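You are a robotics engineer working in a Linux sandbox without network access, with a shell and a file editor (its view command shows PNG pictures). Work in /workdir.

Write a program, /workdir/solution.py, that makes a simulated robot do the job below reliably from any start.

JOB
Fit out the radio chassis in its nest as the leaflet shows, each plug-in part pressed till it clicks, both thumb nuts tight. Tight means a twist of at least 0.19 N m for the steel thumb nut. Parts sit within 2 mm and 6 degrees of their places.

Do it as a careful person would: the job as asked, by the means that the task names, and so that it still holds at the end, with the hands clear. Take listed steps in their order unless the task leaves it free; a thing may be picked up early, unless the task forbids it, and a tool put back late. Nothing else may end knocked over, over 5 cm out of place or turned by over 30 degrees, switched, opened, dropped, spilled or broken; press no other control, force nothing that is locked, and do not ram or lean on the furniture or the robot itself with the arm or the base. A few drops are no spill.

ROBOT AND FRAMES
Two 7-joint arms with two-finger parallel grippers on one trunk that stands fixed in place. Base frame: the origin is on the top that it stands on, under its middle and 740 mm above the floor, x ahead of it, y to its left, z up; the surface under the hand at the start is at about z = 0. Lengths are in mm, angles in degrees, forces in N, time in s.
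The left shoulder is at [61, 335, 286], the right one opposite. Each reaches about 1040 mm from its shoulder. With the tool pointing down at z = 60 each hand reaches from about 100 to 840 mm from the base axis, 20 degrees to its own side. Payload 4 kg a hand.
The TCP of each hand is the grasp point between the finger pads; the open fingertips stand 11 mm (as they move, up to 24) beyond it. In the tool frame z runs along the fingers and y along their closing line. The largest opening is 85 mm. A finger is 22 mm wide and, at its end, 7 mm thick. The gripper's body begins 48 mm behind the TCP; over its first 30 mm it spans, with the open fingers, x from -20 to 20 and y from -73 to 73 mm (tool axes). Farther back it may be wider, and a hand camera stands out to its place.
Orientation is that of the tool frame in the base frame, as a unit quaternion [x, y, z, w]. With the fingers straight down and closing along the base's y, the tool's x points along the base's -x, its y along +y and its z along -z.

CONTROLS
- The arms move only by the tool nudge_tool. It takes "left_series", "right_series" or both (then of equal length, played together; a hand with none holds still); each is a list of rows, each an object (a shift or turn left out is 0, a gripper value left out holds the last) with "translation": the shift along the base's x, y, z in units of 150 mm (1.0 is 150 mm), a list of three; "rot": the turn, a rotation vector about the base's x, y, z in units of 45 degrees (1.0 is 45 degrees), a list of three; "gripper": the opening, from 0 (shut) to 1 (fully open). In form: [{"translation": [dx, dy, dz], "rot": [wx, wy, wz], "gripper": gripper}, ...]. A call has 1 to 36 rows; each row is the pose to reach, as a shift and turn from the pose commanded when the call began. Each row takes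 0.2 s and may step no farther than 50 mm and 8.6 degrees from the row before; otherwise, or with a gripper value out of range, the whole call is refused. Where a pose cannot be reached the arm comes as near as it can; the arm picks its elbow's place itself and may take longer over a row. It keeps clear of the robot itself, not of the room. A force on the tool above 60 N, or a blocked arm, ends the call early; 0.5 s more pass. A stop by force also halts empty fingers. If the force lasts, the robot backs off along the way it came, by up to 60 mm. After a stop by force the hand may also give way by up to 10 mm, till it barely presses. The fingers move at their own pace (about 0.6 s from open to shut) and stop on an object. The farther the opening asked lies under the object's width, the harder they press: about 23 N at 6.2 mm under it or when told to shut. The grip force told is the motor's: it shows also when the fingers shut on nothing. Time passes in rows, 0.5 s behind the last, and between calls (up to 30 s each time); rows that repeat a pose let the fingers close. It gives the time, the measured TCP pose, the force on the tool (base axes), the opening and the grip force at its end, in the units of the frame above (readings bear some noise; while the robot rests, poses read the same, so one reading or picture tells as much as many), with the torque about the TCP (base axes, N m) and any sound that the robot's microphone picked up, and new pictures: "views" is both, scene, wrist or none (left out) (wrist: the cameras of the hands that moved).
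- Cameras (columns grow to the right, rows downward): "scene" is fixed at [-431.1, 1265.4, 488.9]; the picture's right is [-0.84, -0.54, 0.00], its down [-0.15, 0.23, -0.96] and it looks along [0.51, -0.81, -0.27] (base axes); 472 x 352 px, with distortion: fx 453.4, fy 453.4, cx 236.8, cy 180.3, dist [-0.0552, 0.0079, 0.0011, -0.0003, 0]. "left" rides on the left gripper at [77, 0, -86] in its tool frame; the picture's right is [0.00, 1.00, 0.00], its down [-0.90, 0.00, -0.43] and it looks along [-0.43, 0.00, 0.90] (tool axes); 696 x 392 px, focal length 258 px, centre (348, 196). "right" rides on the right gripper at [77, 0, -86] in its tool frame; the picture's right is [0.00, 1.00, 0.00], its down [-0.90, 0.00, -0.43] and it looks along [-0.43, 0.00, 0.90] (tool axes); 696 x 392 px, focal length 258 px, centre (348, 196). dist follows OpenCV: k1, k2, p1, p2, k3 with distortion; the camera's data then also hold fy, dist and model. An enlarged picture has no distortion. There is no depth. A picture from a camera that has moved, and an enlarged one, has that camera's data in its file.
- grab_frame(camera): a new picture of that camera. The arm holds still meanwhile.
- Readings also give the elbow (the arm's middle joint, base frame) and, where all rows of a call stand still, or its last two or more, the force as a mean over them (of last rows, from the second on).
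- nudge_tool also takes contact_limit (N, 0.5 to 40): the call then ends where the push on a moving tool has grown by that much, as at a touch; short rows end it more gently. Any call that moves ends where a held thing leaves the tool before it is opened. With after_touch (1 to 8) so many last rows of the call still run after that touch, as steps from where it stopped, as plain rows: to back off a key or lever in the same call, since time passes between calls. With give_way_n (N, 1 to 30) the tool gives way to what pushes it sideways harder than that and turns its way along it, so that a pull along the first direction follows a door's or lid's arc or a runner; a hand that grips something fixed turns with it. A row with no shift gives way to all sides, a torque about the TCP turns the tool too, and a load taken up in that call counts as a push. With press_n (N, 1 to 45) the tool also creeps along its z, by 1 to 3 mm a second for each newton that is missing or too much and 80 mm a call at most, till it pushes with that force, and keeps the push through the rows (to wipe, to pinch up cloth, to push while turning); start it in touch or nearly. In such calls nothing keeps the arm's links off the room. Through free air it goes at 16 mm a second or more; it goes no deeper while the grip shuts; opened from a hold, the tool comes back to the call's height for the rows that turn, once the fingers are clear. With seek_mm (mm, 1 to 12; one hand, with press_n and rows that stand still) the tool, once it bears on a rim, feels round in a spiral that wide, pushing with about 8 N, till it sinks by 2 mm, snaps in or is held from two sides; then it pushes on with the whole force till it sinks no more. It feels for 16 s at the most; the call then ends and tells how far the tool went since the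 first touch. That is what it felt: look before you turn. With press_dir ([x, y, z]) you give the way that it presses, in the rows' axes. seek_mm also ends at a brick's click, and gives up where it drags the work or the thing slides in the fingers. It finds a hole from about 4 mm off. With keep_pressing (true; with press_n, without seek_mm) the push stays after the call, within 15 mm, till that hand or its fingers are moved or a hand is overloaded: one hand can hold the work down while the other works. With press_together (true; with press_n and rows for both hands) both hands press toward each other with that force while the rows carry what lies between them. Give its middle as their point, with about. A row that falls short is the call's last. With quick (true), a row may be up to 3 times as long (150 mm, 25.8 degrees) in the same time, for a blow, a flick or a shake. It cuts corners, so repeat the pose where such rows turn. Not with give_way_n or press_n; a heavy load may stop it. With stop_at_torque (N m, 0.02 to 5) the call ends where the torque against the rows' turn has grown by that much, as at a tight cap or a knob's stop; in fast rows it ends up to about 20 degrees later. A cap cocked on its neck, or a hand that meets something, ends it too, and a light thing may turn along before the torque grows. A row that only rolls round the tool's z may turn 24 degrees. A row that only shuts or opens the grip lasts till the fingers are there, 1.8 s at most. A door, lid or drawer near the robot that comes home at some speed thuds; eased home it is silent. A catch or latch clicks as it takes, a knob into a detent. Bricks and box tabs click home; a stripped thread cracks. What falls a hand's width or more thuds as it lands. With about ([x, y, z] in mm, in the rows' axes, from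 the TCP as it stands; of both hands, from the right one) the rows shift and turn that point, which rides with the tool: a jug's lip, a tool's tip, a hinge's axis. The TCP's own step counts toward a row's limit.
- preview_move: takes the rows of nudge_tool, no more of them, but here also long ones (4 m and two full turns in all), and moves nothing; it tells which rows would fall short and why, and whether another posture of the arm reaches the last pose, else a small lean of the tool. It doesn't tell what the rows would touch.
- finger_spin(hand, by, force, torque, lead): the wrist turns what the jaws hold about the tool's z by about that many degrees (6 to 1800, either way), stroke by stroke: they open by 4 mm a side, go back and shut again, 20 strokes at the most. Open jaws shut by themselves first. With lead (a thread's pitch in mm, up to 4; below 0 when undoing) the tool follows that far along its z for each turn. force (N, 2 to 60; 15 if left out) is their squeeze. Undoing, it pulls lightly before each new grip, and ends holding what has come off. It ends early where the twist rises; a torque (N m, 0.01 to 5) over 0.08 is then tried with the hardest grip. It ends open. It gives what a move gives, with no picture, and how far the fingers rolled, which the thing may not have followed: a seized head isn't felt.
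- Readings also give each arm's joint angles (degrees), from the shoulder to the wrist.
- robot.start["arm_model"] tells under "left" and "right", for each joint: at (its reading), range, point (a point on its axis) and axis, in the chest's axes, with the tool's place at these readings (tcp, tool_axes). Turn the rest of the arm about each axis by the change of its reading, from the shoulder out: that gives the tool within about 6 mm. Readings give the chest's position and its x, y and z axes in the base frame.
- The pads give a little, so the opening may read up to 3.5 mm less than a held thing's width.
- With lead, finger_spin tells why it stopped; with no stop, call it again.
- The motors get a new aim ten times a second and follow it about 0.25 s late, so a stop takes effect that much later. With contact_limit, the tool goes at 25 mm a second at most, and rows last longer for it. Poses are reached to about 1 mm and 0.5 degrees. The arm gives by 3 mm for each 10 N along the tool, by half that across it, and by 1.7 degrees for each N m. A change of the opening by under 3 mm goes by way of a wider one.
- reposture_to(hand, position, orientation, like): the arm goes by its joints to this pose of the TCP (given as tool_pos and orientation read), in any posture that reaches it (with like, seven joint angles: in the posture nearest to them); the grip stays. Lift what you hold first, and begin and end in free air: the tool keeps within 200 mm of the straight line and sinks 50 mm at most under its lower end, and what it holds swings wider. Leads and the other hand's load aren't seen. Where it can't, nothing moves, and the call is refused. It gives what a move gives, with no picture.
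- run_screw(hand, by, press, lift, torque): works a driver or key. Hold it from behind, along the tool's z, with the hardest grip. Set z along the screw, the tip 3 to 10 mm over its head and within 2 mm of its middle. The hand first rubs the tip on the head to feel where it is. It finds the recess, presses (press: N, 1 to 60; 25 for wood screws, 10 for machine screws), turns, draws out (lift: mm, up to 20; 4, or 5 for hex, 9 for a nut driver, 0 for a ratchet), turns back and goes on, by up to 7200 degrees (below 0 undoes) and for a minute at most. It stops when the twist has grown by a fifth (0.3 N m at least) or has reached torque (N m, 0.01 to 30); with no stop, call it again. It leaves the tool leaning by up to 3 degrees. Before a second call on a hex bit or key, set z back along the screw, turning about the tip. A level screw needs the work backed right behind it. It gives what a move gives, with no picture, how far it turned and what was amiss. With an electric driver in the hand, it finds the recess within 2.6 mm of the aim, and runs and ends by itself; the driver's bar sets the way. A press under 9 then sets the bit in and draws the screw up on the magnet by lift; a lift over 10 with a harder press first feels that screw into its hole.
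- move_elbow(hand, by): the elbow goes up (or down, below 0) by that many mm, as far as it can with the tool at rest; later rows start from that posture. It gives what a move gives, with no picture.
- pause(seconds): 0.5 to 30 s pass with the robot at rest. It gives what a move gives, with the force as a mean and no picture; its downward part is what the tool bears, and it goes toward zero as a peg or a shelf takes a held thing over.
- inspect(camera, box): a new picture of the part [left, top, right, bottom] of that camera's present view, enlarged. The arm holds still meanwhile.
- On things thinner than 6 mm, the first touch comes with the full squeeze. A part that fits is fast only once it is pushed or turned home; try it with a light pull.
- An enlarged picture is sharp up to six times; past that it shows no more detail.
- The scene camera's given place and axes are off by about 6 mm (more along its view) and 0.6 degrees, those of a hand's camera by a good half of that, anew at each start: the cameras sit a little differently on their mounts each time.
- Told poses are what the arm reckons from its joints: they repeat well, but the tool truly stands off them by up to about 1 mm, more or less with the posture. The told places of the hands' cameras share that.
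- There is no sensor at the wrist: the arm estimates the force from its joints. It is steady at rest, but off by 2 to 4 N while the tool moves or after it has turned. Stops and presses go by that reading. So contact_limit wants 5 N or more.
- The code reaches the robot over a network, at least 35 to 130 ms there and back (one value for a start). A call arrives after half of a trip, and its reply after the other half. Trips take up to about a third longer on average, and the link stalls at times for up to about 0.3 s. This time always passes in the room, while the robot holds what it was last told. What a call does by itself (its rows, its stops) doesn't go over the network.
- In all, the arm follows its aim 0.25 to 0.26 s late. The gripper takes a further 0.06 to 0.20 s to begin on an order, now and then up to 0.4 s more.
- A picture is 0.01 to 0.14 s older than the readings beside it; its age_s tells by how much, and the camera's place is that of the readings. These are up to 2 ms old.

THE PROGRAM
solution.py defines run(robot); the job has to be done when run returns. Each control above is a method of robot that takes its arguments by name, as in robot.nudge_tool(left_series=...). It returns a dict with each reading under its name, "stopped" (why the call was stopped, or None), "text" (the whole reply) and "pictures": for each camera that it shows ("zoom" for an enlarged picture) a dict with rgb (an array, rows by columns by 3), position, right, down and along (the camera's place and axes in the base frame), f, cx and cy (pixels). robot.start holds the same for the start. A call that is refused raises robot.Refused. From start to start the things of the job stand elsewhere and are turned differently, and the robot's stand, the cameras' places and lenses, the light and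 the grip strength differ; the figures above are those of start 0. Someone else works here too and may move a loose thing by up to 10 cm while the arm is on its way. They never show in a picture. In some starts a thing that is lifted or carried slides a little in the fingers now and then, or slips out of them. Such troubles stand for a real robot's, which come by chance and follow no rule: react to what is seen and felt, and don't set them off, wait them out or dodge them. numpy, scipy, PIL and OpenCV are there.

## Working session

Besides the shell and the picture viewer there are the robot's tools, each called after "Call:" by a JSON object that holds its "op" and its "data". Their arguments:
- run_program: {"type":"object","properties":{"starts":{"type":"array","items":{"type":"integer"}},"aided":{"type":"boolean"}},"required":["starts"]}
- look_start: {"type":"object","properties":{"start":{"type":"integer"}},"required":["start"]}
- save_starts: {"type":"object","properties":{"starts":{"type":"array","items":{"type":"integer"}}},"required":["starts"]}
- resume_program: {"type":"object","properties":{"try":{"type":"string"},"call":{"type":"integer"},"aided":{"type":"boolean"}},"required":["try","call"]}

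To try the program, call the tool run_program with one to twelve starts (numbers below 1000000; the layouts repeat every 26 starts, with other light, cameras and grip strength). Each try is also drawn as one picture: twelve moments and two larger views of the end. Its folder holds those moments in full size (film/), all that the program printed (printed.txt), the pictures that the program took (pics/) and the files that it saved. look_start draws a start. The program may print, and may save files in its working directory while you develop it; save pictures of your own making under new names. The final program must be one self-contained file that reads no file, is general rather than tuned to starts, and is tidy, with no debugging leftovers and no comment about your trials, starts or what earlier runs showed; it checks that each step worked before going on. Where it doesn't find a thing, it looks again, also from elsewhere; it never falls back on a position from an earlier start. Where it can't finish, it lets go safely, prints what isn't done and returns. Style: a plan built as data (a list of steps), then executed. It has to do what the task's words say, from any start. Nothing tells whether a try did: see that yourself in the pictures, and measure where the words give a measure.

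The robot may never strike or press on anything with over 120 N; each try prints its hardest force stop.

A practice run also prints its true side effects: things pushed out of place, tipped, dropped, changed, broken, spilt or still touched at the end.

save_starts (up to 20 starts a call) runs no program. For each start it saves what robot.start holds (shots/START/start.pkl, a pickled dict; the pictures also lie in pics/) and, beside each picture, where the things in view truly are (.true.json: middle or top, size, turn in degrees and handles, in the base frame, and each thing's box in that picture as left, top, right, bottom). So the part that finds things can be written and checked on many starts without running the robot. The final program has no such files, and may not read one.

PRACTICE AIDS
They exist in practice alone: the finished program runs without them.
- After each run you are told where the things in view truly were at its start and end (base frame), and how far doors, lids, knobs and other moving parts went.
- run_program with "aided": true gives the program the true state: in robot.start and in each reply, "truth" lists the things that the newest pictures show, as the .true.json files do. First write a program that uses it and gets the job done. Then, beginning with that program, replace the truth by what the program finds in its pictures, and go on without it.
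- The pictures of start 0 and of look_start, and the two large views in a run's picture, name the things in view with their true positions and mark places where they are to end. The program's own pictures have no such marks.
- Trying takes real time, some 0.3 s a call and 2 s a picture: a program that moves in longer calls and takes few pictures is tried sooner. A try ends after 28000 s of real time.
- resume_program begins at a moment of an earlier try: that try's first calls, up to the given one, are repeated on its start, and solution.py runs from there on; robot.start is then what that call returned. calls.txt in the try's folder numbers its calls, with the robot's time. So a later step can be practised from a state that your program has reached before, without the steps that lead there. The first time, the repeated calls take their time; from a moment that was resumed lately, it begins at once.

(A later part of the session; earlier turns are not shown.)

Call:
{"op": "run_program", "data": {"starts": [159,160,161,164,165,166,168,170,172,176,177,181], "aided": true}}

```text
start 159: the program ran to its end; ended at 658 s after 374 calls; force stops 0; side effects: none; picture: runs/030_start159/film.png
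truly, at the start (base frame, mm): green main board middle [292.0, 354.0, 24.0], turned 170.0 degrees; white spacer middle [140.0, 264.0, 16.0], turned 170.0 degrees; white spacer middle [481.0, 476.0, 16.0], turned 169.0 degrees; hold-down bridge middle [289.0, -384.0, 8.0], turned -168.0 degrees; brown power connector middle [99.0, 443.0, 12.0], turned -93.0 degrees; grey speaker connector middle [243.0, 570.0, 12.0], turned 74.0 degrees; yellow phone connector middle [157.0, 341.0, 12.0], turned -3.0 degrees; silver tuner middle [411.0, -6.0, 15.0], turned 92.0 degrees; blue wireless module middle [325.0, -201.0, 15.0], turned -123.0 degrees; black heat sink middle [371.0, -136.0, 13.0], turned -140.0 degrees; gold shield can middle [372.0, 91.0, 8.0], turned 33.0 degrees; orange relay middle [263.0, -92.0, 11.0], turned -174.0 degrees; red blade fuse middle [225.0, -109.0, 10.0], turned -5.0 degrees; steel thumb nut middle [296.0, -135.0, 9.0], turned 127.0 degrees; leaflet middle [558.0, 179.0, 133.0], turned -86.0 degrees
truly, at the end (base frame, mm): green main board middle [242.0, 110.0, 32.0], turned -90.0 degrees; white spacer middle [140.0, 264.0, 16.0], turned 170.0 degrees; white spacer middle [481.0, 476.0, 16.0], turned 169.0 degrees; hold-down bridge middle [289.0, -384.0, 8.0], turned -168.0 degrees; brown power connector middle [292.0, 156.0, 34.0], turned -91.0 degrees; grey speaker connector middle [292.0, 108.0, 34.0], turned -91.0 degrees; yellow phone connector middle [292.0, 64.0, 34.0], turned -90.0 degrees; silver tuner middle [242.0, 144.0, 37.0], turned 90.0 degrees; blue wireless module middle [242.0, 73.0, 37.0], turned -90.0 degrees; black heat sink middle [371.0, -136.0, 13.0], turned -140.0 degrees; gold shield can middle [218.0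, 141.0, 33.0], turned 92.0 degrees; orange relay middle [263.0, -92.0, 11.0], turned -174.0 degrees; orange relay middle [66.0, -32.0, 11.0], turned 85.0 degrees; red blade fuse middle [225.0, -109.0, 10.0], turned -5.0 degrees; green blade fuse middle [118.0, 6.0, 10.0], turned 126.0 degrees; steel thumb nut middle [152.0, -207.0, 9.0], turned 33.0 degrees
Stopped: the gold shield can is nowhere to be seen. Not done: gold shield can into its socket; black heat sink into its socket; orange relay into its socket; orange relay into its socket; green blade fuse into its socket; red blade fuse into its socket; first spacer onto its stud; second spacer onto its stud; bridge onto the spacers; first thumb nut tight; second thumb nut tight
robot time 657.8 real 954 cpu 144

start 160: the program ran to its end; ended at 1534 s after 522 calls; force stops 0; side effects: none; picture: runs/030_start160/film.png
truly, at the start (base frame, mm): green main board middle [222.0, 71.0, 24.0], turned 93.0 degrees; white spacer middle [63.0, 200.0, 16.0], turned 66.0 degrees; white spacer middle [327.0, 102.0, 16.0], turned 164.0 degrees; hold-down bridge middle [341.0, -87.0, 8.0], turned -95.0 degrees; brown power connector middle [70.0, 108.0, 12.0], turned -120.0 degrees; grey speaker connector middle [231.0, 391.0, 12.0], turned 152.0 degrees; yellow phone connector middle [73.0, 254.0, 12.0], turned -69.0 degrees; silver tuner middle [338.0, -211.0, 15.0], turned -120.0 degrees; black heat sink middle [344.0, -448.0, 13.0], turned 138.0 degrees; gold shield can middle [287.0, -308.0, 8.0], turned -32.0 degrees; orange relay middle [-39.0, -257.0, 11.0], turned 12.0 degrees; orange relay middle [211.0, -293.0, 11.0], turned 82.0 degrees; green blade fuse middle [278.0, -345.0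, 10.0], turned -25.0 degrees; steel thumb nut middle [220.0, -341.0, 9.0], turned -41.0 degrees; steel thumb nut middle [402.0, -426.0, 9.0], turned -123.0 degrees; leaflet middle [504.0, -142.0, 133.0], turned -94.0 degrees
truly, at the end (base frame, mm): green main board middle [192.0, -141.0, 32.0], turned -90.0 degrees; white spacer middle [192.0, -212.0, 37.0], turned 156.0 degrees; white spacer middle [192.0, -69.0, 37.0], turned 130.0 degrees; hold-down bridge middle [192.0, -141.0, 61.0], turned -90.0 degrees; brown power connector middle [242.0, -94.0, 34.0], turned -90.0 degrees; grey speaker connector middle [242.0, -142.0, 34.0], turned 91.0 degrees; yellow phone connector middle [242.0, -186.0, 34.0], turned 91.0 degrees; silver tuner middle [192.0, -107.0, 37.0], turned -89.0 degrees; blue wireless module middle [192.0, -178.0, 37.0], turned -89.0 degrees; black heat sink middle [145.0, -85.0, 35.0], turned -90.0 degrees; gold shield can middle [145.0, -127.0, 30.0], turned -89.0 degrees; orange relay middle [145.0, -181.0, 33.0], turned -89.0 degrees; orange relay middle [145.0, -157.0, 33.0], turned 90.0 degrees; red blade fuse middle [136.0, -208.0, 31.0], turned 91.0 degrees; green blade fuse middle [162.0, -208.0, 31.0], turned -90.0 degrees; steel thumb nut middle [192.0, -68.0, 66.0], turned -99.0 degrees
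All parts are fitted and both thumb nuts are tight.
robot time 1534.2 real 1750 cpu 119

start 161: the program ran to its end; ended at 1336 s after 494 calls; force stops 0; side effects: none; picture: runs/030_start161/film.png
truly, at the start (base frame, mm): green main board middle [242.0, 332.0, 24.0], turned -90.0 degrees; white spacer middle [384.0, 474.0, 16.0], turned -126.0 degrees; white spacer middle [-15.0, 391.0, 16.0], turned 105.0 degrees; hold-down bridge middle [298.0, -162.0, 8.0], turned 100.0 degrees; brown power connector middle [268.0, 480.0, 12.0], turned -158.0 degrees; grey speaker connector middle [380.0, 130.0, 12.0], turned 156.0 degrees; yellow phone connector middle [367.0, 363.0, 12.0], turned 169.0 degrees; silver tuner middle [300.0, -332.0, 15.0], turned -94.0 degrees; blue wireless module middle [62.0, 98.0, 15.0], turned 58.0 degrees; black heat sink middle [482.0, -193.0, 13.0], turned 105.0 degrees; gold shield can middle [153.0, -412.0, 8.0], turned -136.0 degrees; orange relay middle [127.0, -287.0, 11.0], turned 153.0 degrees; orange relay middle [226.0, -169.0, 11.0], turned -17.0 degrees; red blade fuse middle [237.0, -81.0, 10.0], turned -180.0 degrees; steel thumb nut middle [407.0, 23.0, 9.0], turned 132.0 degrees; leaflet middle [555.0, 178.0, 133.0], turned -93.0 degrees
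truly, at the end (base frame, mm): green main board middle [242.0, 110.0, 32.0], turned -90.0 degrees; white spacer middle [242.0, 182.0, 37.0], turned 174.0 degrees; white spacer middle [242.0, 38.0, 37.0], turned -140.0 degrees; hold-down bridge middle [242.0, 110.0, 61.0], turned 89.0 degrees; brown power connector middle [292.0, 156.0, 34.0], turned 90.0 degrees; grey speaker connector middle [292.0, 108.0, 34.0], turned 89.0 degrees; yellow phone connector middle [292.0, 64.0, 34.0], turned 90.0 degrees; blue wireless module middle [242.0, 73.0, 37.0], turned 89.0 degrees; black heat sink middle [195.0, 166.0, 35.0], turned -91.0 degrees; gold shield can middle [195.0, 124.0, 30.0], turned 90.0 degrees; orange relay middle [195.0, 70.0, 33.0], turned 179.0 degrees; orange relay middle [195.0, 94.0, 33.0], turned 1.0 degrees; red blade fuse middle [185.0, 43.0, 31.0], turned -91.0 degrees; green blade fuse middle [211.0, 43.0, 31.0], turned -90.0 degrees; steel thumb nut middle [242.0, 38.0, 66.0], turned -62.0 degrees; steel thumb nut middle [242.0, 182.0, 66.0], turned 126.0 degrees
All parts are fitted and both thumb nuts are tight.
robot time 1335.6 real 1519 cpu 118

start 164: the program ran to its end; ended at 1255 s after 461 calls; force stops 0; side effects: none; picture: runs/030_start164/film.png
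truly, at the start (base frame, mm): green main board middle [201.0, 486.0, 19.0], turned 0.0 degrees; white spacer middle [409.0, 516.0, 16.0], turned 146.0 degrees; white spacer middle [415.0, 309.0, 16.0], turned 144.0 degrees; hold-down bridge middle [351.0, -171.0, 8.0], turned 99.0 degrees; brown power connector middle [218.0, 690.0, 12.0], turned -161.0 degrees; grey speaker connector middle [464.0, 305.0, 12.0], turned 33.0 degrees; yellow phone connector middle [473.0, 468.0, 12.0], turned -46.0 degrees; blue wireless module middle [268.0, -347.0, 15.0], turned -176.0 degrees; black heat sink middle [432.0, -154.0, 13.0], turned 141.0 degrees; gold shield can middle [382.0, -32.0, 8.0], turned 125.0 degrees; orange relay middle [385.0, 12.0, 11.0], turned -130.0 degrees; orange relay middle [281.0, -183.0, 11.0], turned -109.0 degrees; green blade fuse middle [523.0, -234.0, 10.0], turned -160.0 degrees; steel thumb nut middle [427.0, 40.0, 9.0], turned 89.0 degrees; leaflet middle [599.0, 190.0, 133.0], turned -90.0 degrees
truly, at the end (base frame, mm): green main board middle [292.0, 160.0, 32.0], turned -90.0 degrees; white spacer middle [292.0, 88.0, 37.0], turned 25.0 degrees; white spacer middle [292.0, 232.0, 37.0], turned 143.0 degrees; hold-down bridge middle [291.0, 159.0, 61.0], turned 90.0 degrees; brown power connector middle [342.0, 206.0, 34.0], turned 90.0 degrees; grey speaker connector middle [342.0, 158.0, 34.0], turned 90.0 degrees; yellow phone connector middle [342.0, 114.0, 34.0], turned -90.0 degrees; silver tuner middle [292.0, 194.0, 37.0], turned 90.0 degrees; blue wireless module middle [292.0, 124.0, 37.0], turned -90.0 degrees; black heat sink middle [245.0, 217.0, 35.0], turned -90.0 degrees; gold shield can middle [245.0, 175.0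, 30.0], turned 90.0 degrees; orange relay middle [245.0, 145.0, 33.0], turned -90.0 degrees; orange relay middle [245.0, 121.0, 33.0], turned -91.0 degrees; red blade fuse middle [236.0, 94.0, 31.0], turned -91.0 degrees; green blade fuse middle [262.0, 94.0, 31.0], turned -90.0 degrees; steel thumb nut middle [292.0, 88.0, 66.0], turned -76.0 degrees
All parts are fitted and both thumb nuts are tight.
robot time 1254.9 real 1452 cpu 111

start 165: the program ran to its end; ended at 1444 s after 520 calls; force stops 0; side effects: none; picture: runs/030_start165/film.png
truly, at the start (base frame, mm): green main board middle [206.0, 48.0, 23.0], turned 2.0 degrees; white spacer middle [-42.0, 175.0, 16.0], turned -62.0 degrees; white spacer middle [14.0, 109.0, 16.0], turned 57.0 degrees; hold-down bridge middle [225.0, -294.0, 8.0], turned -150.0 degrees; brown power connector middle [343.0, 294.0, 12.0], turned 95.0 degrees; grey speaker connector middle [273.0, 158.0, 12.0], turned -108.0 degrees; yellow phone connector middle [185.0, 373.0, 12.0], turned 101.0 degrees; silver tuner middle [16.0, -195.0, 15.0], turned -70.0 degrees; blue wireless module middle [216.0, -386.0, 15.0], turned -68.0 degrees; black heat sink middle [325.0, -550.0, 13.0], turned -90.0 degrees; orange relay middle [324.0, -217.0, 11.0], turned 25.0 degrees; orange relay middle [335.0, -275.0, 11.0], turned 35.0 degrees; red blade fuse middle [268.0, -402.0, 10.0], turned -99.0 degrees; steel thumb nut middle [454.0, -482.0, 9.0], turned -62.0 degrees; leaflet middle [490.0, -181.0, 133.0], turned -97.0 degrees
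truly, at the end (base frame, mm): green main board middle [191.0, -139.0, 32.0], turned -90.0 degrees; white spacer middle [192.0, -211.0, 37.0], turned -33.0 degrees; white spacer middle [192.0, -67.0, 37.0], turned 57.0 degrees; hold-down bridge middle [192.0, -139.0, 61.0], turned 90.0 degrees; brown power connector middle [242.0, -94.0, 34.0], turned 90.0 degrees; grey speaker connector middle [241.0, -142.0, 34.0], turned -90.0 degrees; yellow phone connector middle [241.0, -186.0, 34.0], turned -90.0 degrees; silver tuner middle [192.0, -105.0, 37.0], turned 90.0 degrees; blue wireless module middle [191.0, -176.0, 37.0], turned -91.0 degrees; black heat sink middle [145.0, -83.0, 35.0], turned 90.0 degrees; gold shield can middle [144.0, -125.0, 30.0], turned -90.0 degrees; orange relay middle [144.0, -155.0, 33.0], turned 0.0 degrees; orange relay middle [144.0, -179.0, 33.0], turned 0.0 degrees; red blade fuse middle [135.0, -206.0, 31.0], turned -91.0 degrees; green blade fuse middle [161.0, -206.0, 31.0], turned 90.0 degrees; steel thumb nut middle [192.0, -68.0, 66.0], turned 24.0 degrees
All parts are fitted and both thumb nuts are tight.
robot time 1444.0 real 1596 cpu 131

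start 166: the program ran to its end; ended at 1762 s after 629 calls; force stops 0; side effects: none; picture: runs/030_start166/film.png
truly, at the start (base frame, mm): green main board middle [192.0, 232.0, 24.0], turned -90.0 degrees; white spacer middle [343.0, 315.0, 16.0], turned -72.0 degrees; hold-down bridge middle [269.0, -248.0, 8.0], turned 97.0 degrees; brown power connector middle [288.0, 255.0, 12.0], turned 93.0 degrees; grey speaker connector middle [337.0, 253.0, 12.0], turned -147.0 degrees; yellow phone connector middle [175.0, 342.0, 12.0], turned 26.0 degrees; silver tuner middle [263.0, -119.0, 15.0], turned -125.0 degrees; blue wireless module middle [489.0, -321.0, 15.0], turned -154.0 degrees; black heat sink middle [124.0, -191.0, 13.0], turned -27.0 degrees; gold shield can middle [-17.0, -409.0, 8.0], turned 162.0 degrees; orange relay middle [30.0, -252.0, 11.0], turned -122.0 degrees; orange relay middle [340.0, -210.0, 11.0], turned 142.0 degrees; steel thumb nut middle [215.0, -514.0, 9.0], turned 92.0 degrees; steel thumb nut middle [133.0, -252.0, 9.0], turned 133.0 degrees; leaflet middle [513.0, 30.0, 133.0], turned -94.0 degrees
truly, at the end (base frame, mm): green main board middle [192.0, 10.0, 32.0], turned -90.0 degrees; white spacer middle [192.0, 82.0, 37.0], turned -120.0 degrees; white spacer middle [192.0, -62.0, 37.0], turned -163.0 degrees; hold-down bridge middle [192.0, 9.0, 61.0], turned 90.0 degrees; brown power connector middle [242.0, 56.0, 34.0], turned 90.0 degrees; grey speaker connector middle [242.0, 8.0, 34.0], turned -90.0 degrees; yellow phone connector middle [242.0, -36.0, 34.0], turned 90.0 degrees; silver tuner middle [192.0, 44.0, 37.0], turned -91.0 degrees; blue wireless module middle [192.0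, -27.0, 37.0], turned -90.0 degrees; black heat sink middle [145.0, 67.0, 35.0], turned 89.0 degrees; gold shield can middle [145.0, 25.0, 30.0], turned 90.0 degrees; orange relay middle [145.0, -29.0, 33.0], turned -1.0 degrees; orange relay middle [145.0, -5.0, 33.0], turned 179.0 degrees; red blade fuse middle [136.0, -56.0, 31.0], turned -91.0 degrees; green blade fuse middle [162.0, -56.0, 31.0], turned 90.0 degrees; steel thumb nut middle [192.0, -62.0, 66.0], turned 61.0 degrees
All parts are fitted and both thumb nuts are tight.
robot time 1762.3 real 1936 cpu 191

start 168: the program ran to its end; ended at 1300 s after 460 calls; force stops 0; side effects: none; picture: runs/030_start168/film.png
truly, at the start (base frame, mm): green main board middle [234.0, 194.0, 24.0], turned 27.0 degrees; white spacer middle [-29.0, 369.0, 16.0], turned 60.0 degrees; white spacer middle [175.0, 399.0, 16.0], turned -84.0 degrees; hold-down bridge middle [365.0, -131.0, 8.0], turned 81.0 degrees; grey speaker connector middle [367.0, 176.0, 12.0], turned 109.0 degrees; yellow phone connector middle [338.0, 399.0, 12.0], turned 142.0 degrees; silver tuner middle [269.0, -214.0, 15.0], turned -136.0 degrees; blue wireless module middle [185.0, -285.0, 15.0], turned -106.0 degrees; black heat sink middle [370.0, -291.0, 13.0], turned -8.0 degrees; gold shield can middle [368.0, 43.0, 8.0], turned -143.0 degrees; orange relay middle [-63.0, -419.0, 11.0], turned 6.0 degrees; orange relay middle [258.0, -460.0, 11.0], turned -156.0 degrees; red blade fuse middle [223.0, -508.0, 10.0], turned 90.0 degrees; steel thumb nut middle [305.0, -134.0, 9.0], turned 77.0 degrees; steel thumb nut middle [209.0, -366.0, 9.0], turned 72.0 degrees; leaflet middle [514.0, 15.0, 133.0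], turned -92.0 degrees
truly, at the end (base frame, mm): green main board middle [192.0, -39.0, 32.0], turned -90.0 degrees; white spacer middle [192.0, -113.0, 37.0], turned -65.0 degrees; white spacer middle [192.0, 32.0, 37.0], turned -114.0 degrees; hold-down bridge middle [193.0, -41.0, 61.0], turned 90.0 degrees; brown power connector middle [242.0, 6.0, 34.0], turned -91.0 degrees; grey speaker connector middle [242.0, -42.0, 34.0], turned 90.0 degrees; yellow phone connector middle [242.0, -86.0, 34.0], turned 90.0 degrees; silver tuner middle [192.0, -5.0, 37.0], turned -91.0 degrees; blue wireless module middle [192.0, -76.0, 37.0], turned -91.0 degrees; black heat sink middle [145.0, 17.0, 35.0], turned 90.0 degrees; gold shield can middle [145.0, -25.0, 30.0], turned -90.0 degrees; orange relay middle [145.0, -79.0, 33.0], turned 0.0 degrees; orange relay middle [145.0, -55.0, 33.0], turned 0.0 degrees; green blade fuse middle [162.0, -106.0, 31.0], turned 90.0 degrees; steel thumb nut middle [192.0, 32.0, 66.0], turned 103.0 degrees; steel thumb nut middle [192.0, -112.0, 66.0], turned 9.0 degrees
All parts are fitted and both thumb nuts are tight.
robot time 1299.8 real 1507 cpu 121

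start 170: the program ran to its end; ended at 1617 s after 593 calls; force stops 0; side effects: none; picture: runs/030_start170/film.png
truly, at the start (base frame, mm): green main board middle [100.0, 130.0, 12.0], turned -19.0 degrees; white spacer middle [-170.0, 129.0, 16.0], turned -11.0 degrees; white spacer middle [-64.0, -249.0, 16.0], turned -95.0 degrees; hold-down bridge middle [255.0, -541.0, 8.0], turned 135.0 degrees; brown power connector middle [-78.0, 53.0, 12.0], turned -160.0 degrees; grey speaker connector middle [-26.0, -180.0, 12.0], turned -23.0 degrees; yellow phone connector middle [47.0, -203.0, 12.0], turned 147.0 degrees; silver tuner middle [423.0, -303.0, 15.0], turned 110.0 degrees; blue wireless module middle [366.0, -405.0, 15.0], turned -141.0 degrees; black heat sink middle [681.0, -404.0, 13.0], turned -75.0 degrees; gold shield can middle [608.0, -467.0, 8.0], turned 69.0 degrees; orange relay middle [381.0, -464.0, 11.0], turned 148.0 degrees; orange relay middle [385.0, -151.0, 11.0], turned 171.0 degrees; red blade fuse middle [535.0, -337.0, 10.0], turned 54.0 degrees; green blade fuse middle [417.0, -508.0, 10.0], turned -77.0 degrees; steel thumb nut middle [383.0, -332.0, 9.0], turned -61.0 degrees
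truly, at the end (base frame, mm): green main board middle [235.0, -246.0, 32.0], turned -45.0 degrees; white spacer middle [183.0, -195.0, 37.0], turned 93.0 degrees; white spacer middle [286.0, -297.0, 37.0], turned -52.0 degrees; hold-down bridge middle [234.0, -246.0, 61.0], turned 135.0 degrees; brown power connector middle [238.0, -178.0, 34.0], turned -46.0 degrees; grey speaker connector middle [271.0, -212.0, 34.0], turned -45.0 degrees; yellow phone connector middle [302.0, -244.0, 34.0], turned 134.0 degrees; silver tuner middle [211.0, -222.0, 37.0], turned 134.0 degrees; blue wireless module middle [261.0, -272.0, 37.0], turned 135.0 degrees; black heat sink middle [162.0, -239.0, 35.0], turned 135.0 degrees; gold shield can middle [191.0, -269.0, 30.0], turned -46.0 degrees; orange relay middle [229.0, -307.0, 33.0], turned 44.0 degrees; orange relay middle [212.0, -290.0, 33.0], turned 134.0 degrees; red blade fuse middle [242.0, -333.0, 31.0], turned 135.0 degrees; green blade fuse middle [260.0, -315.0, 31.0], turned -46.0 degrees; steel thumb nut middle [184.0, -195.0, 66.0], turned -106.0 degrees
All parts are fitted and both thumb nuts are tight.
robot time 1617.1 real 1820 cpu 153

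start 172: the program ran to its end; ended at 1141 s after 405 calls; force stops 0; side effects: none; picture: runs/030_start172/film.png
truly, at the start (base frame, mm): green main board middle [197.0, -16.0, 23.0], turned -115.0 degrees; white spacer middle [-2.0, -143.0, 16.0], turned 71.0 degrees; white spacer middle [-47.0, -135.0, 16.0], turned 4.0 degrees; hold-down bridge middle [350.0, -530.0, 8.0], turned -76.0 degrees; brown power connector middle [436.0, -72.0, 12.0], turned -34.0 degrees; grey speaker connector middle [54.0, 138.0, 12.0], turned -27.0 degrees; yellow phone connector middle [194.0, 162.0, 12.0], turned -176.0 degrees; silver tuner middle [591.0, -297.0, 15.0], turned 77.0 degrees; blue wireless module middle [630.0, -412.0, 15.0], turned -42.0 degrees; black heat sink middle [449.0, -346.0, 13.0], turned 169.0 degrees; gold shield can middle [276.0, -358.0, 8.0], turned -40.0 degrees; orange relay middle [380.0, -66.0, 11.0], turned 127.0 degrees; orange relay middle [715.0, -417.0, 11.0], turned -95.0 degrees; red blade fuse middle [223.0, -297.0, 10.0], turned -110.0 degrees; green blade fuse middle [537.0, -314.0, 10.0], turned 31.0 degrees; steel thumb nut middle [397.0, -425.0, 9.0], turned 100.0 degrees
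truly, at the end (base frame, mm): green main board middle [306.0, -176.0, 32.0], turned -45.0 degrees; white spacer middle [255.0, -124.0, 37.0], turned 114.0 degrees; white spacer middle [357.0, -226.0, 37.0], turned 78.0 degrees; hold-down bridge middle [306.0, -175.0, 61.0], turned -45.0 degrees; brown power connector middle [308.0, -108.0, 34.0], turned -45.0 degrees; grey speaker connector middle [342.0, -142.0, 34.0], turned -45.0 degrees; yellow phone connector middle [373.0, -173.0, 34.0], turned 135.0 degrees; silver tuner middle [282.0, -152.0, 37.0], turned 135.0 degrees; blue wireless module middle [332.0, -202.0, 37.0], turned -45.0 degrees; black heat sink middle [233.0, -170.0, 35.0], turned 135.0 degrees; gold shield can middle [263.0, -199.0, 30.0], turned -45.0 degrees; orange relay middle [284.0, -221.0, 33.0], turned 135.0 degrees; orange relay middle [301.0, -238.0, 33.0], turned -45.0 degrees; red blade fuse middle [314.0, -263.0, 31.0], turned -45.0 degrees; green blade fuse middle [332.0, -245.0, 31.0], turned 135.0 degrees; steel thumb nut middle [255.0, -124.0, 66.0], turned 146.0 degrees
All parts are fitted and both thumb nuts are tight.
robot time 1141.1 real 1387 cpu 104

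start 176: the program ran to its end; ended at 1457 s after 583 calls; force stops 0; side effects: none; picture: runs/030_start176/film.png
truly, at the start (base frame, mm): green main board middle [316.0, 384.0, 24.0], turned -62.0 degrees; white spacer middle [456.0, 333.0, 16.0], turned 80.0 degrees; white spacer middle [455.0, 513.0, 16.0], turned 90.0 degrees; hold-down bridge middle [81.0, 151.0, 8.0], turned -34.0 degrees; brown power connector middle [432.0, 147.0, 12.0], turned -95.0 degrees; grey speaker connector middle [404.0, 239.0, 12.0], turned 51.0 degrees; yellow phone connector middle [455.0, 378.0, 12.0], turned -63.0 degrees; silver tuner middle [150.0, -40.0, 15.0], turned -10.0 degrees; blue wireless module middle [438.0, -251.0, 15.0], turned -161.0 degrees; black heat sink middle [333.0, -215.0, 13.0], turned -180.0 degrees; gold shield can middle [261.0, -106.0, 8.0], turned -147.0 degrees; red blade fuse middle [222.0, -210.0, 10.0], turned 65.0 degrees; green blade fuse middle [235.0, 16.0, 10.0], turned -140.0 degrees; steel thumb nut middle [384.0, -4.0, 9.0], turned -7.0 degrees; steel thumb nut middle [363.0, -113.0, 9.0], turned 111.0 degrees; leaflet middle [623.0, 165.0, 133.0], turned -90.0 degrees
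truly, at the end (base frame, mm): green main board middle [292.0, 160.0, 32.0], turned -90.0 degrees; white spacer middle [293.0, 232.0, 37.0], turned 49.0 degrees; white spacer middle [292.0, 88.0, 37.0], turned -2.0 degrees; hold-down bridge middle [292.0, 160.0, 61.0], turned -90.0 degrees; brown power connector middle [342.0, 206.0, 34.0], turned -90.0 degrees; grey speaker connector middle [342.0, 158.0, 34.0], turned 89.0 degrees; yellow phone connector middle [342.0, 114.0, 34.0], turned -91.0 degrees; silver tuner middle [292.0, 194.0, 37.0], turned -90.0 degrees; blue wireless module middle [292.0, 123.0, 37.0], turned -90.0 degrees; black heat sink middle [245.0, 216.0, 35.0], turned -90.0 degrees; gold shield can middle [245.0, 174.0, 30.0], turned 91.0 degrees; orange relay middle [245.0, 120.0, 33.0], turned 179.0 degrees; orange relay middle [245.0, 144.0, 33.0], turned 180.0 degrees; red blade fuse middle [237.0, 93.0, 31.0], turned 89.0 degrees; green blade fuse middle [262.0, 93.0, 31.0], turned -91.0 degrees; steel thumb nut middle [292.0, 88.0, 66.0], turned -130.0 degrees
All parts are fitted and both thumb nuts are tight.
robot time 1457.2 real 1666 cpu 150

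start 177: the program ran to its end; ended at 1515 s after 557 calls; force stops 0; side effects: none; picture: runs/030_start177/film.png
truly, at the start (base frame, mm): green main board middle [360.0, 376.0, 12.0], turned -178.0 degrees; white spacer middle [339.0, 184.0, 16.0], turned -2.0 degrees; white spacer middle [278.0, 478.0, 16.0], turned 113.0 degrees; hold-down bridge middle [312.0, -154.0, 8.0], turned 100.0 degrees; brown power connector middle [331.0, 82.0, 12.0], turned 37.0 degrees; grey speaker connector middle [329.0, 543.0, 12.0], turned 98.0 degrees; yellow phone connector middle [291.0, 197.0, 12.0], turned -179.0 degrees; silver tuner middle [198.0, -118.0, 15.0], turned 7.0 degrees; blue wireless module middle [119.0, -204.0, 15.0], turned 15.0 degrees; black heat sink middle [71.0, -72.0, 13.0], turned -123.0 degrees; gold shield can middle [400.0, -194.0, 8.0], turned -120.0 degrees; orange relay middle [258.0, -130.0, 11.0], turned 162.0 degrees; orange relay middle [222.0, -235.0, 11.0], turned -62.0 degrees; steel thumb nut middle [267.0, -461.0, 9.0], turned -135.0 degrees; steel thumb nut middle [56.0, -156.0, 9.0], turned 37.0 degrees; leaflet middle [496.0, 75.0, 133.0], turned -92.0 degrees
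truly, at the end (base frame, mm): green main board middle [192.0, 61.0, 32.0], turned -90.0 degrees; white spacer middle [192.0, -11.0, 37.0], turned -157.0 degrees; white spacer middle [192.0, 132.0, 37.0], turned 23.0 degrees; hold-down bridge middle [191.0, 61.0, 61.0], turned 90.0 degrees; brown power connector middle [242.0, 106.0, 34.0], turned 90.0 degrees; grey speaker connector middle [242.0, 58.0, 34.0], turned 89.0 degrees; yellow phone connector middle [242.0, 14.0, 34.0], turned 90.0 degrees; silver tuner middle [192.0, 95.0, 37.0], turned 89.0 degrees; blue wireless module middle [192.0, 24.0, 37.0], turned 89.0 degrees; black heat sink middle [145.0, 117.0, 35.0], turned -90.0 degrees; gold shield can middle [145.0, 75.0, 30.0], turned 90.0 degrees; orange relay middle [145.0, 45.0, 33.0], turned 180.0 degrees; orange relay middle [145.0, 21.0, 33.0], turned -90.0 degrees; red blade fuse middle [136.0, -6.0, 31.0], turned 90.0 degrees; green blade fuse middle [162.0, -6.0, 31.0], turned -90.0 degrees; steel thumb nut middle [192.0, -12.0, 66.0], turned -108.0 degrees
All parts are fitted and both thumb nuts are tight.
robot time 1514.8 real 1648 cpu 126

start 181: the program ran to its end; ended at 627 s after 279 calls; force stops 0; side effects: none; picture: runs/030_start181/film.png
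truly, at the start (base frame, mm): green main board middle [264.0, 184.0, 22.0], turned 93.0 degrees; white spacer middle [128.0, 289.0, 16.0], turned 119.0 degrees; white spacer middle [153.0, 337.0, 16.0], turned -113.0 degrees; hold-down bridge middle [254.0, -188.0, 8.0], turned 18.0 degrees; brown power connector middle [275.0, 317.0, 12.0], turned 19.0 degrees; grey speaker connector middle [354.0, 359.0, 12.0], turned -34.0 degrees; yellow phone connector middle [193.0, 341.0, 12.0], turned 159.0 degrees; silver tuner middle [167.0, -377.0, 15.0], turned -112.0 degrees; blue wireless module middle [60.0, -86.0, 15.0], turned 12.0 degrees; black heat sink middle [408.0, -458.0, 13.0], turned -104.0 degrees; gold shield can middle [333.0, -337.0, 8.0], turned 156.0 degrees; orange relay middle [342.0, 8.0, 11.0], turned -16.0 degrees; orange relay middle [13.0, -500.0, 11.0], turned 135.0 degrees; green blade fuse middle [338.0, -284.0, 10.0], turned -92.0 degrees; steel thumb nut middle [223.0, -520.0, 9.0], turned -87.0 degrees; steel thumb nut middle [359.0, -417.0, 9.0], turned 1.0 degrees
truly, at the end (base frame, mm): green main board middle [192.0, -40.0, 32.0], turned -90.0 degrees; white spacer middle [128.0, 289.0, 16.0], turned 119.0 degrees; white spacer middle [153.0, 337.0, 16.0], turned -113.0 degrees; hold-down bridge middle [254.0, -188.0, 8.0], turned 18.0 degrees; brown power connector middle [242.0, 6.0, 34.0], turned 90.0 degrees; grey speaker connector middle [242.0, -42.0, 34.0], turned -90.0 degrees; yellow phone connector middle [242.0, -86.0, 34.0], turned -90.0 degrees; silver tuner middle [192.0, -6.0, 37.0], turned 90.0 degrees; black heat sink middle [145.0, 16.0, 35.0], turned 90.0 degrees; gold shield can middle [145.0, -26.0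, 30.0], turned -90.0 degrees; orange relay middle [328.0, 105.0, 11.0], turned -24.0 degrees; orange relay middle [13.0, -500.0, 11.0], turned 135.0 degrees; red blade fuse middle [185.0, -258.0, 10.0], turned 116.0 degrees; green blade fuse middle [338.0, -284.0, 10.0], turned -92.0 degrees; steel thumb nut middle [223.0, -520.0, 9.0], turned -87.0 degrees; steel thumb nut middle [359.0, -417.0, 9.0], turned 1.0 degrees
CRASH TypeError("'NoneType' object is not subscriptable")
robot time 627.0 real 831 cpu 100
```

```bash
cd /workdir && tail -32 runs/030_start181/log.txt | cut -c1-220; echo ======; grep -n "gold\|slip\|left the" runs/030_start159/log.txt | head -20 | cut -c1-220
```

```text
[627 #279] Traceback (most recent call last):
  File "solution.py", line 2083, in run
    try: MAIN(Proxy(robot))
         ~~~~^^^^^^^^^^^^^^
  File "solution.py", line 2026, in run
    job.do(left[0])
    ~~~~~~^^^^^^^^^
  File "solution.py", line 1769, in do
    arm, thing, tool = self.persist(lambda: self.bring(step, insert), 14)
                       ~~~~~~~~~~~~^^^^^^^^^^^^^^^^^^^^^^^^^^^^^^^^^^^^^^
  File "solution.py", line 1744, in persist
    if result := action():
                 ~~~~~~^^
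  File "solution.py", line 1769, in <lambda>
    arm, thing, tool = self.persist(lambda: self.bring(step, insert), 14)
                                            ~~~~~~~~~~^^^^^^^^^^^^^^
  File "solution.py", line 1783, in bring
    self.take(arm, transfer)
    ~~~~~~~~~^^^^^^^^^^^^^^^
  File "solution.py", line 1813, in take
    score, pose = find_again(view, kind, thing.pose)
                  ~~~~~~~~~~^^^^^^^^^^^^^^^^^^^^^^^^
  File "solution.py", line 1160, in find_again
    likes = [swung(found, kind.middle(found), turn) for turn in range(0, 360, kind.period(up))]
                          ~~~~~~~~~~~^^^^^^^
  File "solution.py", line 417, in middle
    return apply(pose, self.size[2] / 2 * Z)
  File "solution.py", line 74, in apply
    return np.as(points, float) @ pose[:3, :3].T + pose[:3, 3]
                                       ~~~~^^^^^^^^
TypeError: 'NoneType' object is not subscriptable

======
4:[9 #4] scan ['green ma', 'brown po', 'grey spe', 'yellow p', 'silver t', 'blue wir', 'gold shi', 'black he', 'orange r', 'green bl', 'red blad', 'white sp', 'hold-dow', 'steel th']
33:[90 #34] identify [372.2   92.92  10.  ] [('gold shi', (0.62)), ('yellow p', (0.13)), ('brown po', (0.06)), ('orange r', (0.05))]
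59:[110 #49] identify [ 93.51 446.36  10.  ] [('brown po', (0.63)), ('orange r', (0.31)), ('gold shi', (0.08))]
61:[110 #50] identify [150.07 342.7   10.  ] [('yellow p', (0.81)), ('gold shi', (0.25))]
234:[375 #183] STEP gold shield can into its socket right pitch 0 0 cost 4 final True [372.98  90.53   0.  ] [0. 0. 1.]
237:[384 #186] hover gold shield can 0.7827663928959582 0.9012345679012346 [-1.04  0.05  0.  ] 0.10574065785400359
243:[395 #191]       r repos [73 33  0 96  0 50 16] -> [196.2, 124.3, 127.2] w 0.0 F [-1.4, -2.2, -0.4] [72 34 -2 96  1 50 15] stopped (right hand): the held thing left the tool; the commanded pose is now the measured on
244:[396 #192] TROUBLE the gold shield can slipped out of the fingers
252:[404 #201] scan ['gold shi']
262:[411 #208] scan ['gold shi']
270:[417 #214] scan ['gold shi']
272:[426 #217] scan ['gold shi']
280:[435 #223] scan ['gold shi']
286:[444 #228] scan ['gold shi']
292:[452 #233] scan ['gold shi']
298:[457 #238] scan ['gold shi']
310:[465 #246] scan ['gold shi']
316:[474 #251] scan ['gold shi']
327:[489 #259] scan ['gold shi']
334:[498 #265] scan ['gold shi']
```

```bash
cd /workdir && cat src/a_head.py src/j_job.py
```

```text
"""Fit out the radio chassis: board, plug-in parts, spacers, bridge and thumb nuts.

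Lengths are in mm, angles in degrees, forces in N. A pose is a 4 x 4 matrix in the base frame.
"""
import contextlib
import copy
import heapq
import itertools
import re
from dataclasses import dataclass, replace

import cv2
import numpy as np
from scipy.spatial.distance import cdist
from scipy.spatial.transform import Rotation


class Trouble(Exception):
    """An action did not give what it should have; it may be tried again."""


class Blocked(Trouble):
    """An arm did not get to where it should go."""


class Failure(Exception):
    """The job cannot go on."""


# ---------------------------------------------------------------- poses

def unit(v):
    return np.asarray(v, float) / np.linalg.norm(v)


def wrap(angle):
    return (angle + 180.0) % 360.0 - 180.0


def pose_of(shift=(0, 0, 0), turn=(0, 0, 0)):
    """The pose with that shift and rotation vector."""
    pose = np.eye(4)
    pose[:3, :3] = cv2.Rodrigues(np.radians(np.asarray(turn, float)))[0]
    pose[:3, 3] = shift
    return pose


def at(x=0.0, y=0.0, z=0.0, yaw=0.0):
    return pose_of((x, y, z), (0, 0, yaw))


def turn_of(pose):
    return Rotation.from_matrix(pose[:3, :3]).as_rotvec(degrees=True)


def yaw_of(pose):
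    return np.degrees(np.arctan2(pose[1, 0], pose[0, 0]))


def tilt_of(pose):
    """The angle between a pose's z and the vertical, up or down."""
    return np.degrees(np.arccos(min(1.0, abs(pose[2, 2]))))


def is_upright(pose):
    return pose[2, 2] > 0.9


def inverse(pose):
    return np.linalg.inv(pose)


def apply(pose, points):
    return np.asarray(points, float) @ pose[:3, :3].T + pose[:3, 3]


def shifted(pose, by):
    """The pose moved along the base's axes."""
    return pose_of(by) @ pose


def swung(pose, point, yaw):
    """The pose turned about the vertical through a point."""
    return at(*point, yaw) @ shifted(pose, -point)


def gap(a, b):
    """The distance and the angle between two poses."""
    return np.linalg.norm(a[:3, 3] - b[:3, 3]), np.linalg.norm(turn_of(inverse(a) @ b))


def between(a, b, share):
    pose = pose_of(turn=share * turn_of(b @ inverse(a))) @ a
    pose[:3, 3] = a[:3, 3] + share * (b[:3, 3] - a[:3, 3])
    return pose


def corners(low, high):
    return np.array(list(itertools.product(*zip(low, high))), float)


X, Y, Z = np.eye(3)
DOWN = pose_of(turn=(0, 180, 0))



# ---------------------------------------------------------------- the job

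NUDGES = [(0, 0), (0, 0), (1.3, 0), (-1.3, 0), (0, 1), (0, -1)]     # where to try if a part does not go in
NUT_RISE = 6.6          # a nut rests this far over its seat before it is turned
NUT_GRIP_RISE = 3.0     # fingers that turn it stay this much higher than on a seated nut, clear of the bridge


class Job(Cell):
    """Carries out the steps of the plan."""

    def __init__(self, robot):
        super().__init__(robot)
        self.chassis = None
        self.board_place = None     # where the board has come to lie, in the chassis's frame
        self.nut_height = None      # how far the nut that is being turned stands over its seat

    def persist(self, action, tries):
        """Repeats an action till it gives a result; after a trouble the hands are freed first."""
        reason = "it takes too many moves"
        for _ in range(tries):
            try:
                if result := action():
                    return result
            except Trouble as trouble:
                note("TROUBLE", trouble)  # dev
                reason = str(trouble)
                self.free_hands()
        raise Failure(reason)

    def prepare(self):
        """Finds the chassis, trues up both cameras on it, and looks for the parts."""
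        self.room.things.clear()
        if not self.survey([CHASSIS], self.room.bench[:3, 3], 100):
            raise Trouble("the chassis is nowhere to be seen")
        self.chassis = self.room.things[0]
        self.chassis.fitted = True
        for arm in sorted(self.arms.values(), key=lambda arm: gap(arm.pose, self.chassis.pose)[0]):
            self.calibrate(arm, self.chassis)
        self.survey(PARTS)
        keep("room", (self.room.bench, self.room.leaflet, [(t.kind.name, t.pose) for t in self.room.things], self.cells, self.seen_bare))  # dev
        return True

    def do(self, step):
        """Brings a part into its place, and then makes sure that it holds there."""
        insert, secure = {"lay": (self.lay, self.check_laid), "plug": (self.plug, self.press_home),
                          "screw": (self.start_nut, self.tighten)}[step.action]
        arm, thing, tool = self.persist(lambda: self.bring(step, insert), 14)
        self.persist(lambda: secure(arm, thing, tool), 6)

    def bring(self, step, insert):
        """Moves a part once; if that is into its place, gives the arm, the part and the tool's pose there."""
        goal = self.chassis.pose @ at(*step.place)
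        transfer = cheapest(self.planner(thing).plan(goal, step.action == "screw", self.free_spots(thing))
                            for thing in self.locate(step.kind))
        if transfer is IMPOSSIBLE:
            for thing in self.loose(step.kind):
                self.lose(thing)
            raise Trouble(f"the {step.kind.name} is out of reach")
        note("STEP", step.title, transfer.take.side, "pitch", round(tilt_of(transfer.take.poses[0])), round(tilt_of(transfer.leave.poses[0])), "cost", round(transfer.cost), "final", transfer.final, transfer.thing.pose[:3, 3], step.kind.up_at(transfer.thing.pose))  # dev
        with self.working_at(transfer.take) as arm:
            self.take(arm, transfer)
        with self.working_at(transfer.leave):
            if not transfer.final:
                return self.set_down(arm, transfer.goal)
            insert(arm, inverse(self.chassis.pose) @ transfer.goal)
        return arm, transfer.thing, transfer.thing.pose @ inverse(arm.held)

    def planner(self, thing):
        return Planner(self.room, thing, self.shunned, {side: arm.joints for side, arm in self.arms.items()})

    def free_spots(self, thing):
        """Places on the bench with room for a thing and the fingers, spread out, those near the chassis first."""
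        needed = np.hypot(*thing.kind.size[:2]) / 2 + 25
        taken = self.cells[~self.seen_bare & (np.linalg.norm(self.cells - thing.pose[:3, 3], axis=1) > needed - 15)]
        free = ((cdist(self.cells, taken).min(1, initial=np.inf) > needed - 5) & on_bench(self.room.bench, self.cells, needed + 20)
                & (Space(self.room.solids(without=thing)[1:]).distance(self.cells + 5 * Z) > needed))
        spots = []
        for cell in sorted(self.cells[free], key=lambda cell: np.linalg.norm(cell - self.chassis.pose[:3, 3])):
            if all(np.linalg.norm(cell - spot) > 70 for spot in spots):
                spots.append(cell)
        return spots[:20]

    # taking and putting down

    def take(self, arm, transfer):
        """Grips a thing where a close look shows it, and lifts it."""
        thing, kind, grasp = transfer.thing, transfer.thing.kind, transfer.grasp
        thing.pose = transfer.start
        arm.grip(grasp.width + 12)
        view = self.look(arm, apply(thing.pose, kind.outer(10)), without=thing)
        score, pose = find_again(view, kind, thing.pose)
        note("hover", kind.name, score, filled(view, kind, pose), (pose - thing.pose)[:3, 3], gap(pose, thing.pose)[1])  # dev
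        keep("hover", (view, kind.name, thing.pose, pose))  # dev
        if score < POSSIBLE:
            self.abandon(transfer, "is no longer where it was")
        moved, thing.pose, tool = max(gap(pose, thing.pose)), pose, pose @ grasp.pose
        if moved > 8:
            thing.certainty = min(score, SURE)
            raise Trouble(f"the {kind.name} has been moved")
        arm.move(shifted(tool, 22 * Z))
        if arm.feel(tool, 7, 3):
            self.abandon(transfer, "leaves no room for the fingers")
        arm.grip(0)
        if abs(arm.opening - grasp.width) > 2.5:
            arm.grip(max(arm.opening + 6, grasp.width + 12))
            self.abandon(transfer, "was not between the fingers")
        miss = inverse(arm.pose) @ tool
        arm.load, arm.held = thing, pose_of(miss[:3, 3] * [1, 0, 1], turn_of(miss) * Y) @ inverse(grasp.pose)
        arm.least_opening = max(0.5 * arm.opening, arm.opening - 4)
        if tilt_of(tool) > 12:
            arm.rise(22)
        arm.shift(shifted(arm.commanded, (transfer.take.poses[3] - transfer.take.poses[2])[:3, 3] - (arm.commanded - tool)[2, 3] * Z), 25)

    def abandon(self, transfer, reason):
        self.shunned.append(transfer.take)
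        self.lose(transfer.thing)
        raise Trouble(f"the {transfer.thing.kind.name} {reason}")

    @staticmethod
    def let_go(arm, pose, fitted):
        """Opens the fingers, bearing down a little so that they do not lift the thing, and draws them off."""
        thing, arm.load = arm.load, None
        thing.pose, thing.fitted = pose, fitted
        arm.shift(shifted(arm.commanded, (arm.pose[2, 3] - arm.commanded[2, 3] - 1.0 * fitted) * Z), 25, arm.opening + 6)
        arm.rise(max(35, CARRY_HEIGHT - pose[2, 3]))

    def set_down(self, arm, goal):
        """Stands the load on the bench."""
        thing, tool = arm.load, goal @ inverse(arm.held)
        arm.move(shifted(tool, 38 * Z))
        if not arm.feel(shifted(tool, 9 * Z), 6, 4):
            arm.feel(shifted(tool, -5 * Z), 6, 1.5)
        height = (arm.pose @ arm.held)[2, 3] - goal[2, 3]
        note("set down", height)  # dev
        if height > 9:
            raise Blocked("something is in the way on the bench")
        if not is_upright(thing.pose) or height > 1.5:
            self.disturbed.add(thing.kind)
            thing.certainty = LIKELY
        self.let_go(arm, goal, False)

    def free_hands(self):
        """Raises the hands; a load goes back to where it was taken from, or to a free spot."""
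        for arm in sorted(self.arms.values(), key=lambda arm: arm.load is not None):
            for _ in range(6):
                with contextlib.suppress(Trouble):
                    arm.rest()
                    if arm.dropped:
                        thing, arm.load = arm.load, None
                        thing.pose = arm.pose @ arm.held
                        self.lose(thing)
                    arm.rise(max(3, 135 - arm.pose[2, 3]))
                    if arm.load:
                        self.put_back(arm)
                    break

    def put_back(self, arm):
        thing, grasp = arm.load, Grasp(inverse(arm.held), arm.opening, arm.load.kind.up_at(arm.load.pose))
        planner = self.planner(thing)
        rests = [at(*spot[:2], 0, yaw) @ thing.kind.resting(grasp.up) for spot in self.free_spots(thing)[:8] for yaw in range(0, 360, 45)]
        leaves = [(rest, planner.leaving(arm.side, rest, grasp)) for rest in [thing.pose, *rests]]
        transfer = cheapest(Transfer(leave.cost + 10 * (rest is not thing.pose), goal=rest, leave=leave) for rest, leave in leaves if leave)
        if transfer is IMPOSSIBLE:
            raise Trouble("there is no place to put the part down")
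        with self.working_at(transfer.leave):
            self.set_down(arm, transfer.goal)

    # fitting

    @staticmethod
    def lower(arm, seat, tool, force, step, firm=True):
        """Goes down toward a tool pose till it meets that force; gives the load's height over its seat."""
        (arm.feel if firm else arm.push)(tool, force, step)
        return (arm.pose @ arm.held)[2, 3] - seat[2, 3]

    def plug(self, arm, place):
        """Presses the load into its socket, till it clicks or the fingers can press no harder."""
        kind = arm.load.kind
        arm.move(shifted(arm.chassis @ place @ inverse(arm.held), 35 * Z))
        view = arm.picture(apply(arm.pose @ arm.held, kind.outer(25)))
        for thing in self.room.things:
            if thing.fitted and thing.kind not in (BOARD, CHASSIS):
                view.hide(apply(thing.pose, thing.kind.outer()), 1)
        view.hide(apply(arm.pose @ arm.held, kind.outer()), 1.5)
        board, quality = refine([view], BOARD.shape, arm.chassis @ self.board_place, (0.7, 0.7, 0.3, 0.1, 0.1, 0.2), (1.5, 1, 0.6, 0.4))
        note("board", (inverse(arm.chassis @ self.board_place) @ board)[:3, 3], quality)  # dev
        seat = board @ at(z=-BOARD_LEVEL) @ place
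        for nudge in NUDGES:
            tool = seat @ at(*nudge) @ inverse(arm.held)
            arm.move(shifted(tool, (kind.rim + 2.5) * Z), 12)
            arm.sounds.clear()
            heights = []
            for force in (9, 14, 19, 23):
                heights.append(self.lower(arm, seat, shifted(tool, -9 * Z), force, 1, force < 10) - kind.rim)
                note("plug", nudge, force, round(heights[-1] + kind.rim, 1), (inverse(seat) @ arm.pose @ arm.held)[:2, 3], arm.sounds)  # dev
                if arm.clicked or force > 20 and heights[0] < -1.1 and heights[-1] < -2.5:
                    if arm.clicked and heights[-1] + kind.rim > 1:
                        arm.feel(shifted(tool, -9 * Z), 12, 1)
                    return self.let_go(arm, seat, True)
                if force > 10 and heights[-1] > max(-2.0, heights[-2] - 0.7):
                    break
        raise Trouble(f"the {kind.name} does not go into its socket")

    @staticmethod
    def height_seen(arm, thing, guesses):
        """How far a part stands over its seat, by a close look."""
        view, shape = arm.picture(apply(thing.pose, thing.kind.outer(10))), thing.kind.shape.above(-1 if thing.kind is BRIDGE else thing.kind.rim + 3)
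        quality, pose = best_of(refine([view], shape, shifted(thing.pose, z * Z), (0.3, 0.3, 2, 0.01, 0.01, 0.3), (2, 1.4, 1, 0.6, 0.4))[::-1]
                                for z in guesses)
        note("seated", thing.kind.name, pose[2, 3] - thing.pose[2, 3], quality, arm.sounds)  # dev
        keep("seated", (view, thing.kind.name, thing.pose))  # dev
        return pose[2, 3] - thing.pose[2, 3]

    def press_home(self, arm, thing, tool):
        """Unless a part has clicked and shows right down in its socket, presses on its top with the shut fingers."""
        if self.height_seen(arm, thing, (0, 4.5)) < 2 and arm.clicked:
            return True
        lowest = np.array([-10 * np.sign(round(tool[2, 0], 1)), 0, fingertip(0)])
        touch = shifted(tool, apply(thing.pose, thing.kind.size[2] * Z) - apply(tool, lowest))
        arm.grip(0)
        arm.move(shifted(touch, 12 * Z))
        for force in (12, 18, 24, 32):
            arm.push(shifted(touch, -14 * Z), force, 1)
            height = arm.pose[2, 3] - touch[2, 3]
            note("PRESS", force, height, arm.sounds)  # dev
            if arm.clicked and height < 1.5:
                break
        arm.rise(60)
        if not arm.clicked or height > 1.5:
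            raise Trouble(f"the {thing.kind.name} does not click into its socket")
        return True

    def thread_on(self, arm, place, rest, slack):
        """Lowers the load over the studs till it rests at about that height over its place; gives its seat."""
        seat = arm.chassis @ place
        above = STUD_TOP + 3 - seat[2, 3]
        arm.move(shifted(seat @ inverse(arm.held), (above + 5) * Z))
        for nudge in NUDGES:
            tool = seat @ at(*nudge) @ inverse(arm.held)
            arm.move(shifted(tool, above * Z), 12)
            for level, force, step in ((max(rest + 2, above - 10), 6, 1.5), (rest + 2, 7, 3), (rest - 5, 7, 1.5)):
                height = self.lower(arm, seat, shifted(tool, level * Z), force, step)
                if arm.stopped:
                    break
            note("thread on", nudge, round(height, 1), (inverse(seat) @ arm.pose @ arm.held)[:2, 3])  # dev
            if height < rest + slack:
                return seat
        raise Trouble(f"the {arm.load.kind.name} does not go over the studs")

    def lay(self, arm, place):
        self.let_go(arm, self.thread_on(arm, place, 0, 4), True)

    def check_laid(self, arm, thing, tool):
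        """Makes sure that a part lies right down, and notes exactly where the board lies."""
        if thing.kind is BOARD:
            view = arm.picture(apply(thing.pose, BOARD.outer(4)))
            pose, quality = refine([view], BOARD.shape, thing.pose, (1, 1, 3, 1, 1, 1), (2, 1.4, 1, 0.6, 0.4))
            place = inverse(arm.chassis) @ pose
            note("board seated", place[:3, 3], turn_of(place), quality)  # dev
            self.board_place, height = at(*place[:2, 3], BOARD_LEVEL, yaw_of(place)), place[2, 3] - BOARD_LEVEL
        else:
            height = self.height_seen(arm, thing, (0, 4.5))
        if height > 2.5:
            raise Trouble(f"the {thing.kind.name} does not lie right down")
        return True

    def start_nut(self, arm, place):
        arm.load.pose = self.thread_on(arm, place, NUT_RISE, 2.5)
        arm.load.fitted, arm.load, self.nut_height = True, None, NUT_RISE

    def spin(self, arm, thing, tool, by, torque):
        """Turns a nut by up to that angle; tells whether it is then right down, and has held against that torque."""
        level = max(self.nut_height, NUT_GRIP_RISE)
        grip = shifted(swung(tool, tool[:3, 3], yaw_of(arm.pose) - yaw_of(tool)), level * Z)
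        if arm.pose[2, 3] > grip[2, 3] + 15:
            arm.move(shifted(grip, 15 * Z))
        arm.feel(grip, 8, 2)
        lead = float(np.clip((level - NUT_GRIP_RISE) * 360 / by, 0.01, 1))
        reply = arm.call("finger_spin", hand=arm.side, by=by, force=15, torque=torque, lead=lead)
        arm.aim = arm.reading
        note("spun", arm.pose[:3, 3] - tool[:3, 3], [l for l in reply["text"].split("\n") if not l.startswith(("left", "right", "chest", "t:"))])  # dev
        if arm.opening < NUT.size[0] + 5:
            arm.grip(NUT.size[0] + 9)
        self.nut_height = np.clip(self.height_seen(arm, thing, (0, 3, 6)), 0, NUT_RISE)
        return "torque asked" in reply["text"] and self.nut_height < 1.5

    def tighten(self, arm, thing, tool):
        """Turns a nut down till the twist rises, then tries it with a twist well over what counts as tight."""
        if not any(self.spin(arm, thing, tool, 720, 0.22) for _ in range(7)):
            raise Trouble("the thumb nut does not go down")
        if not any(self.spin(arm, thing, tool, 120, torque) for torque in (0.3, 0.26, 0.22)):
            raise Trouble("the thumb nut does not get tight")
        arm.rise(40)
        return True


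def run(robot):
    """Works through the plan; if a step cannot be done, lets go safely and tells what is left."""
    job, left = None, list(PLAN)
    try:
        job = Job(robot)
        job.persist(job.prepare, 3)
        while left:
            job.do(left[0])
            left.pop(0)
    except (Trouble, Failure) as reason:
        print(f"Stopped: {reason}. Not done: " + "; ".join(step.title for step in left))
    if job:
        job.free_hands()
    if not left:
        print("All parts are fitted and both thumb nuts are tight.")
```

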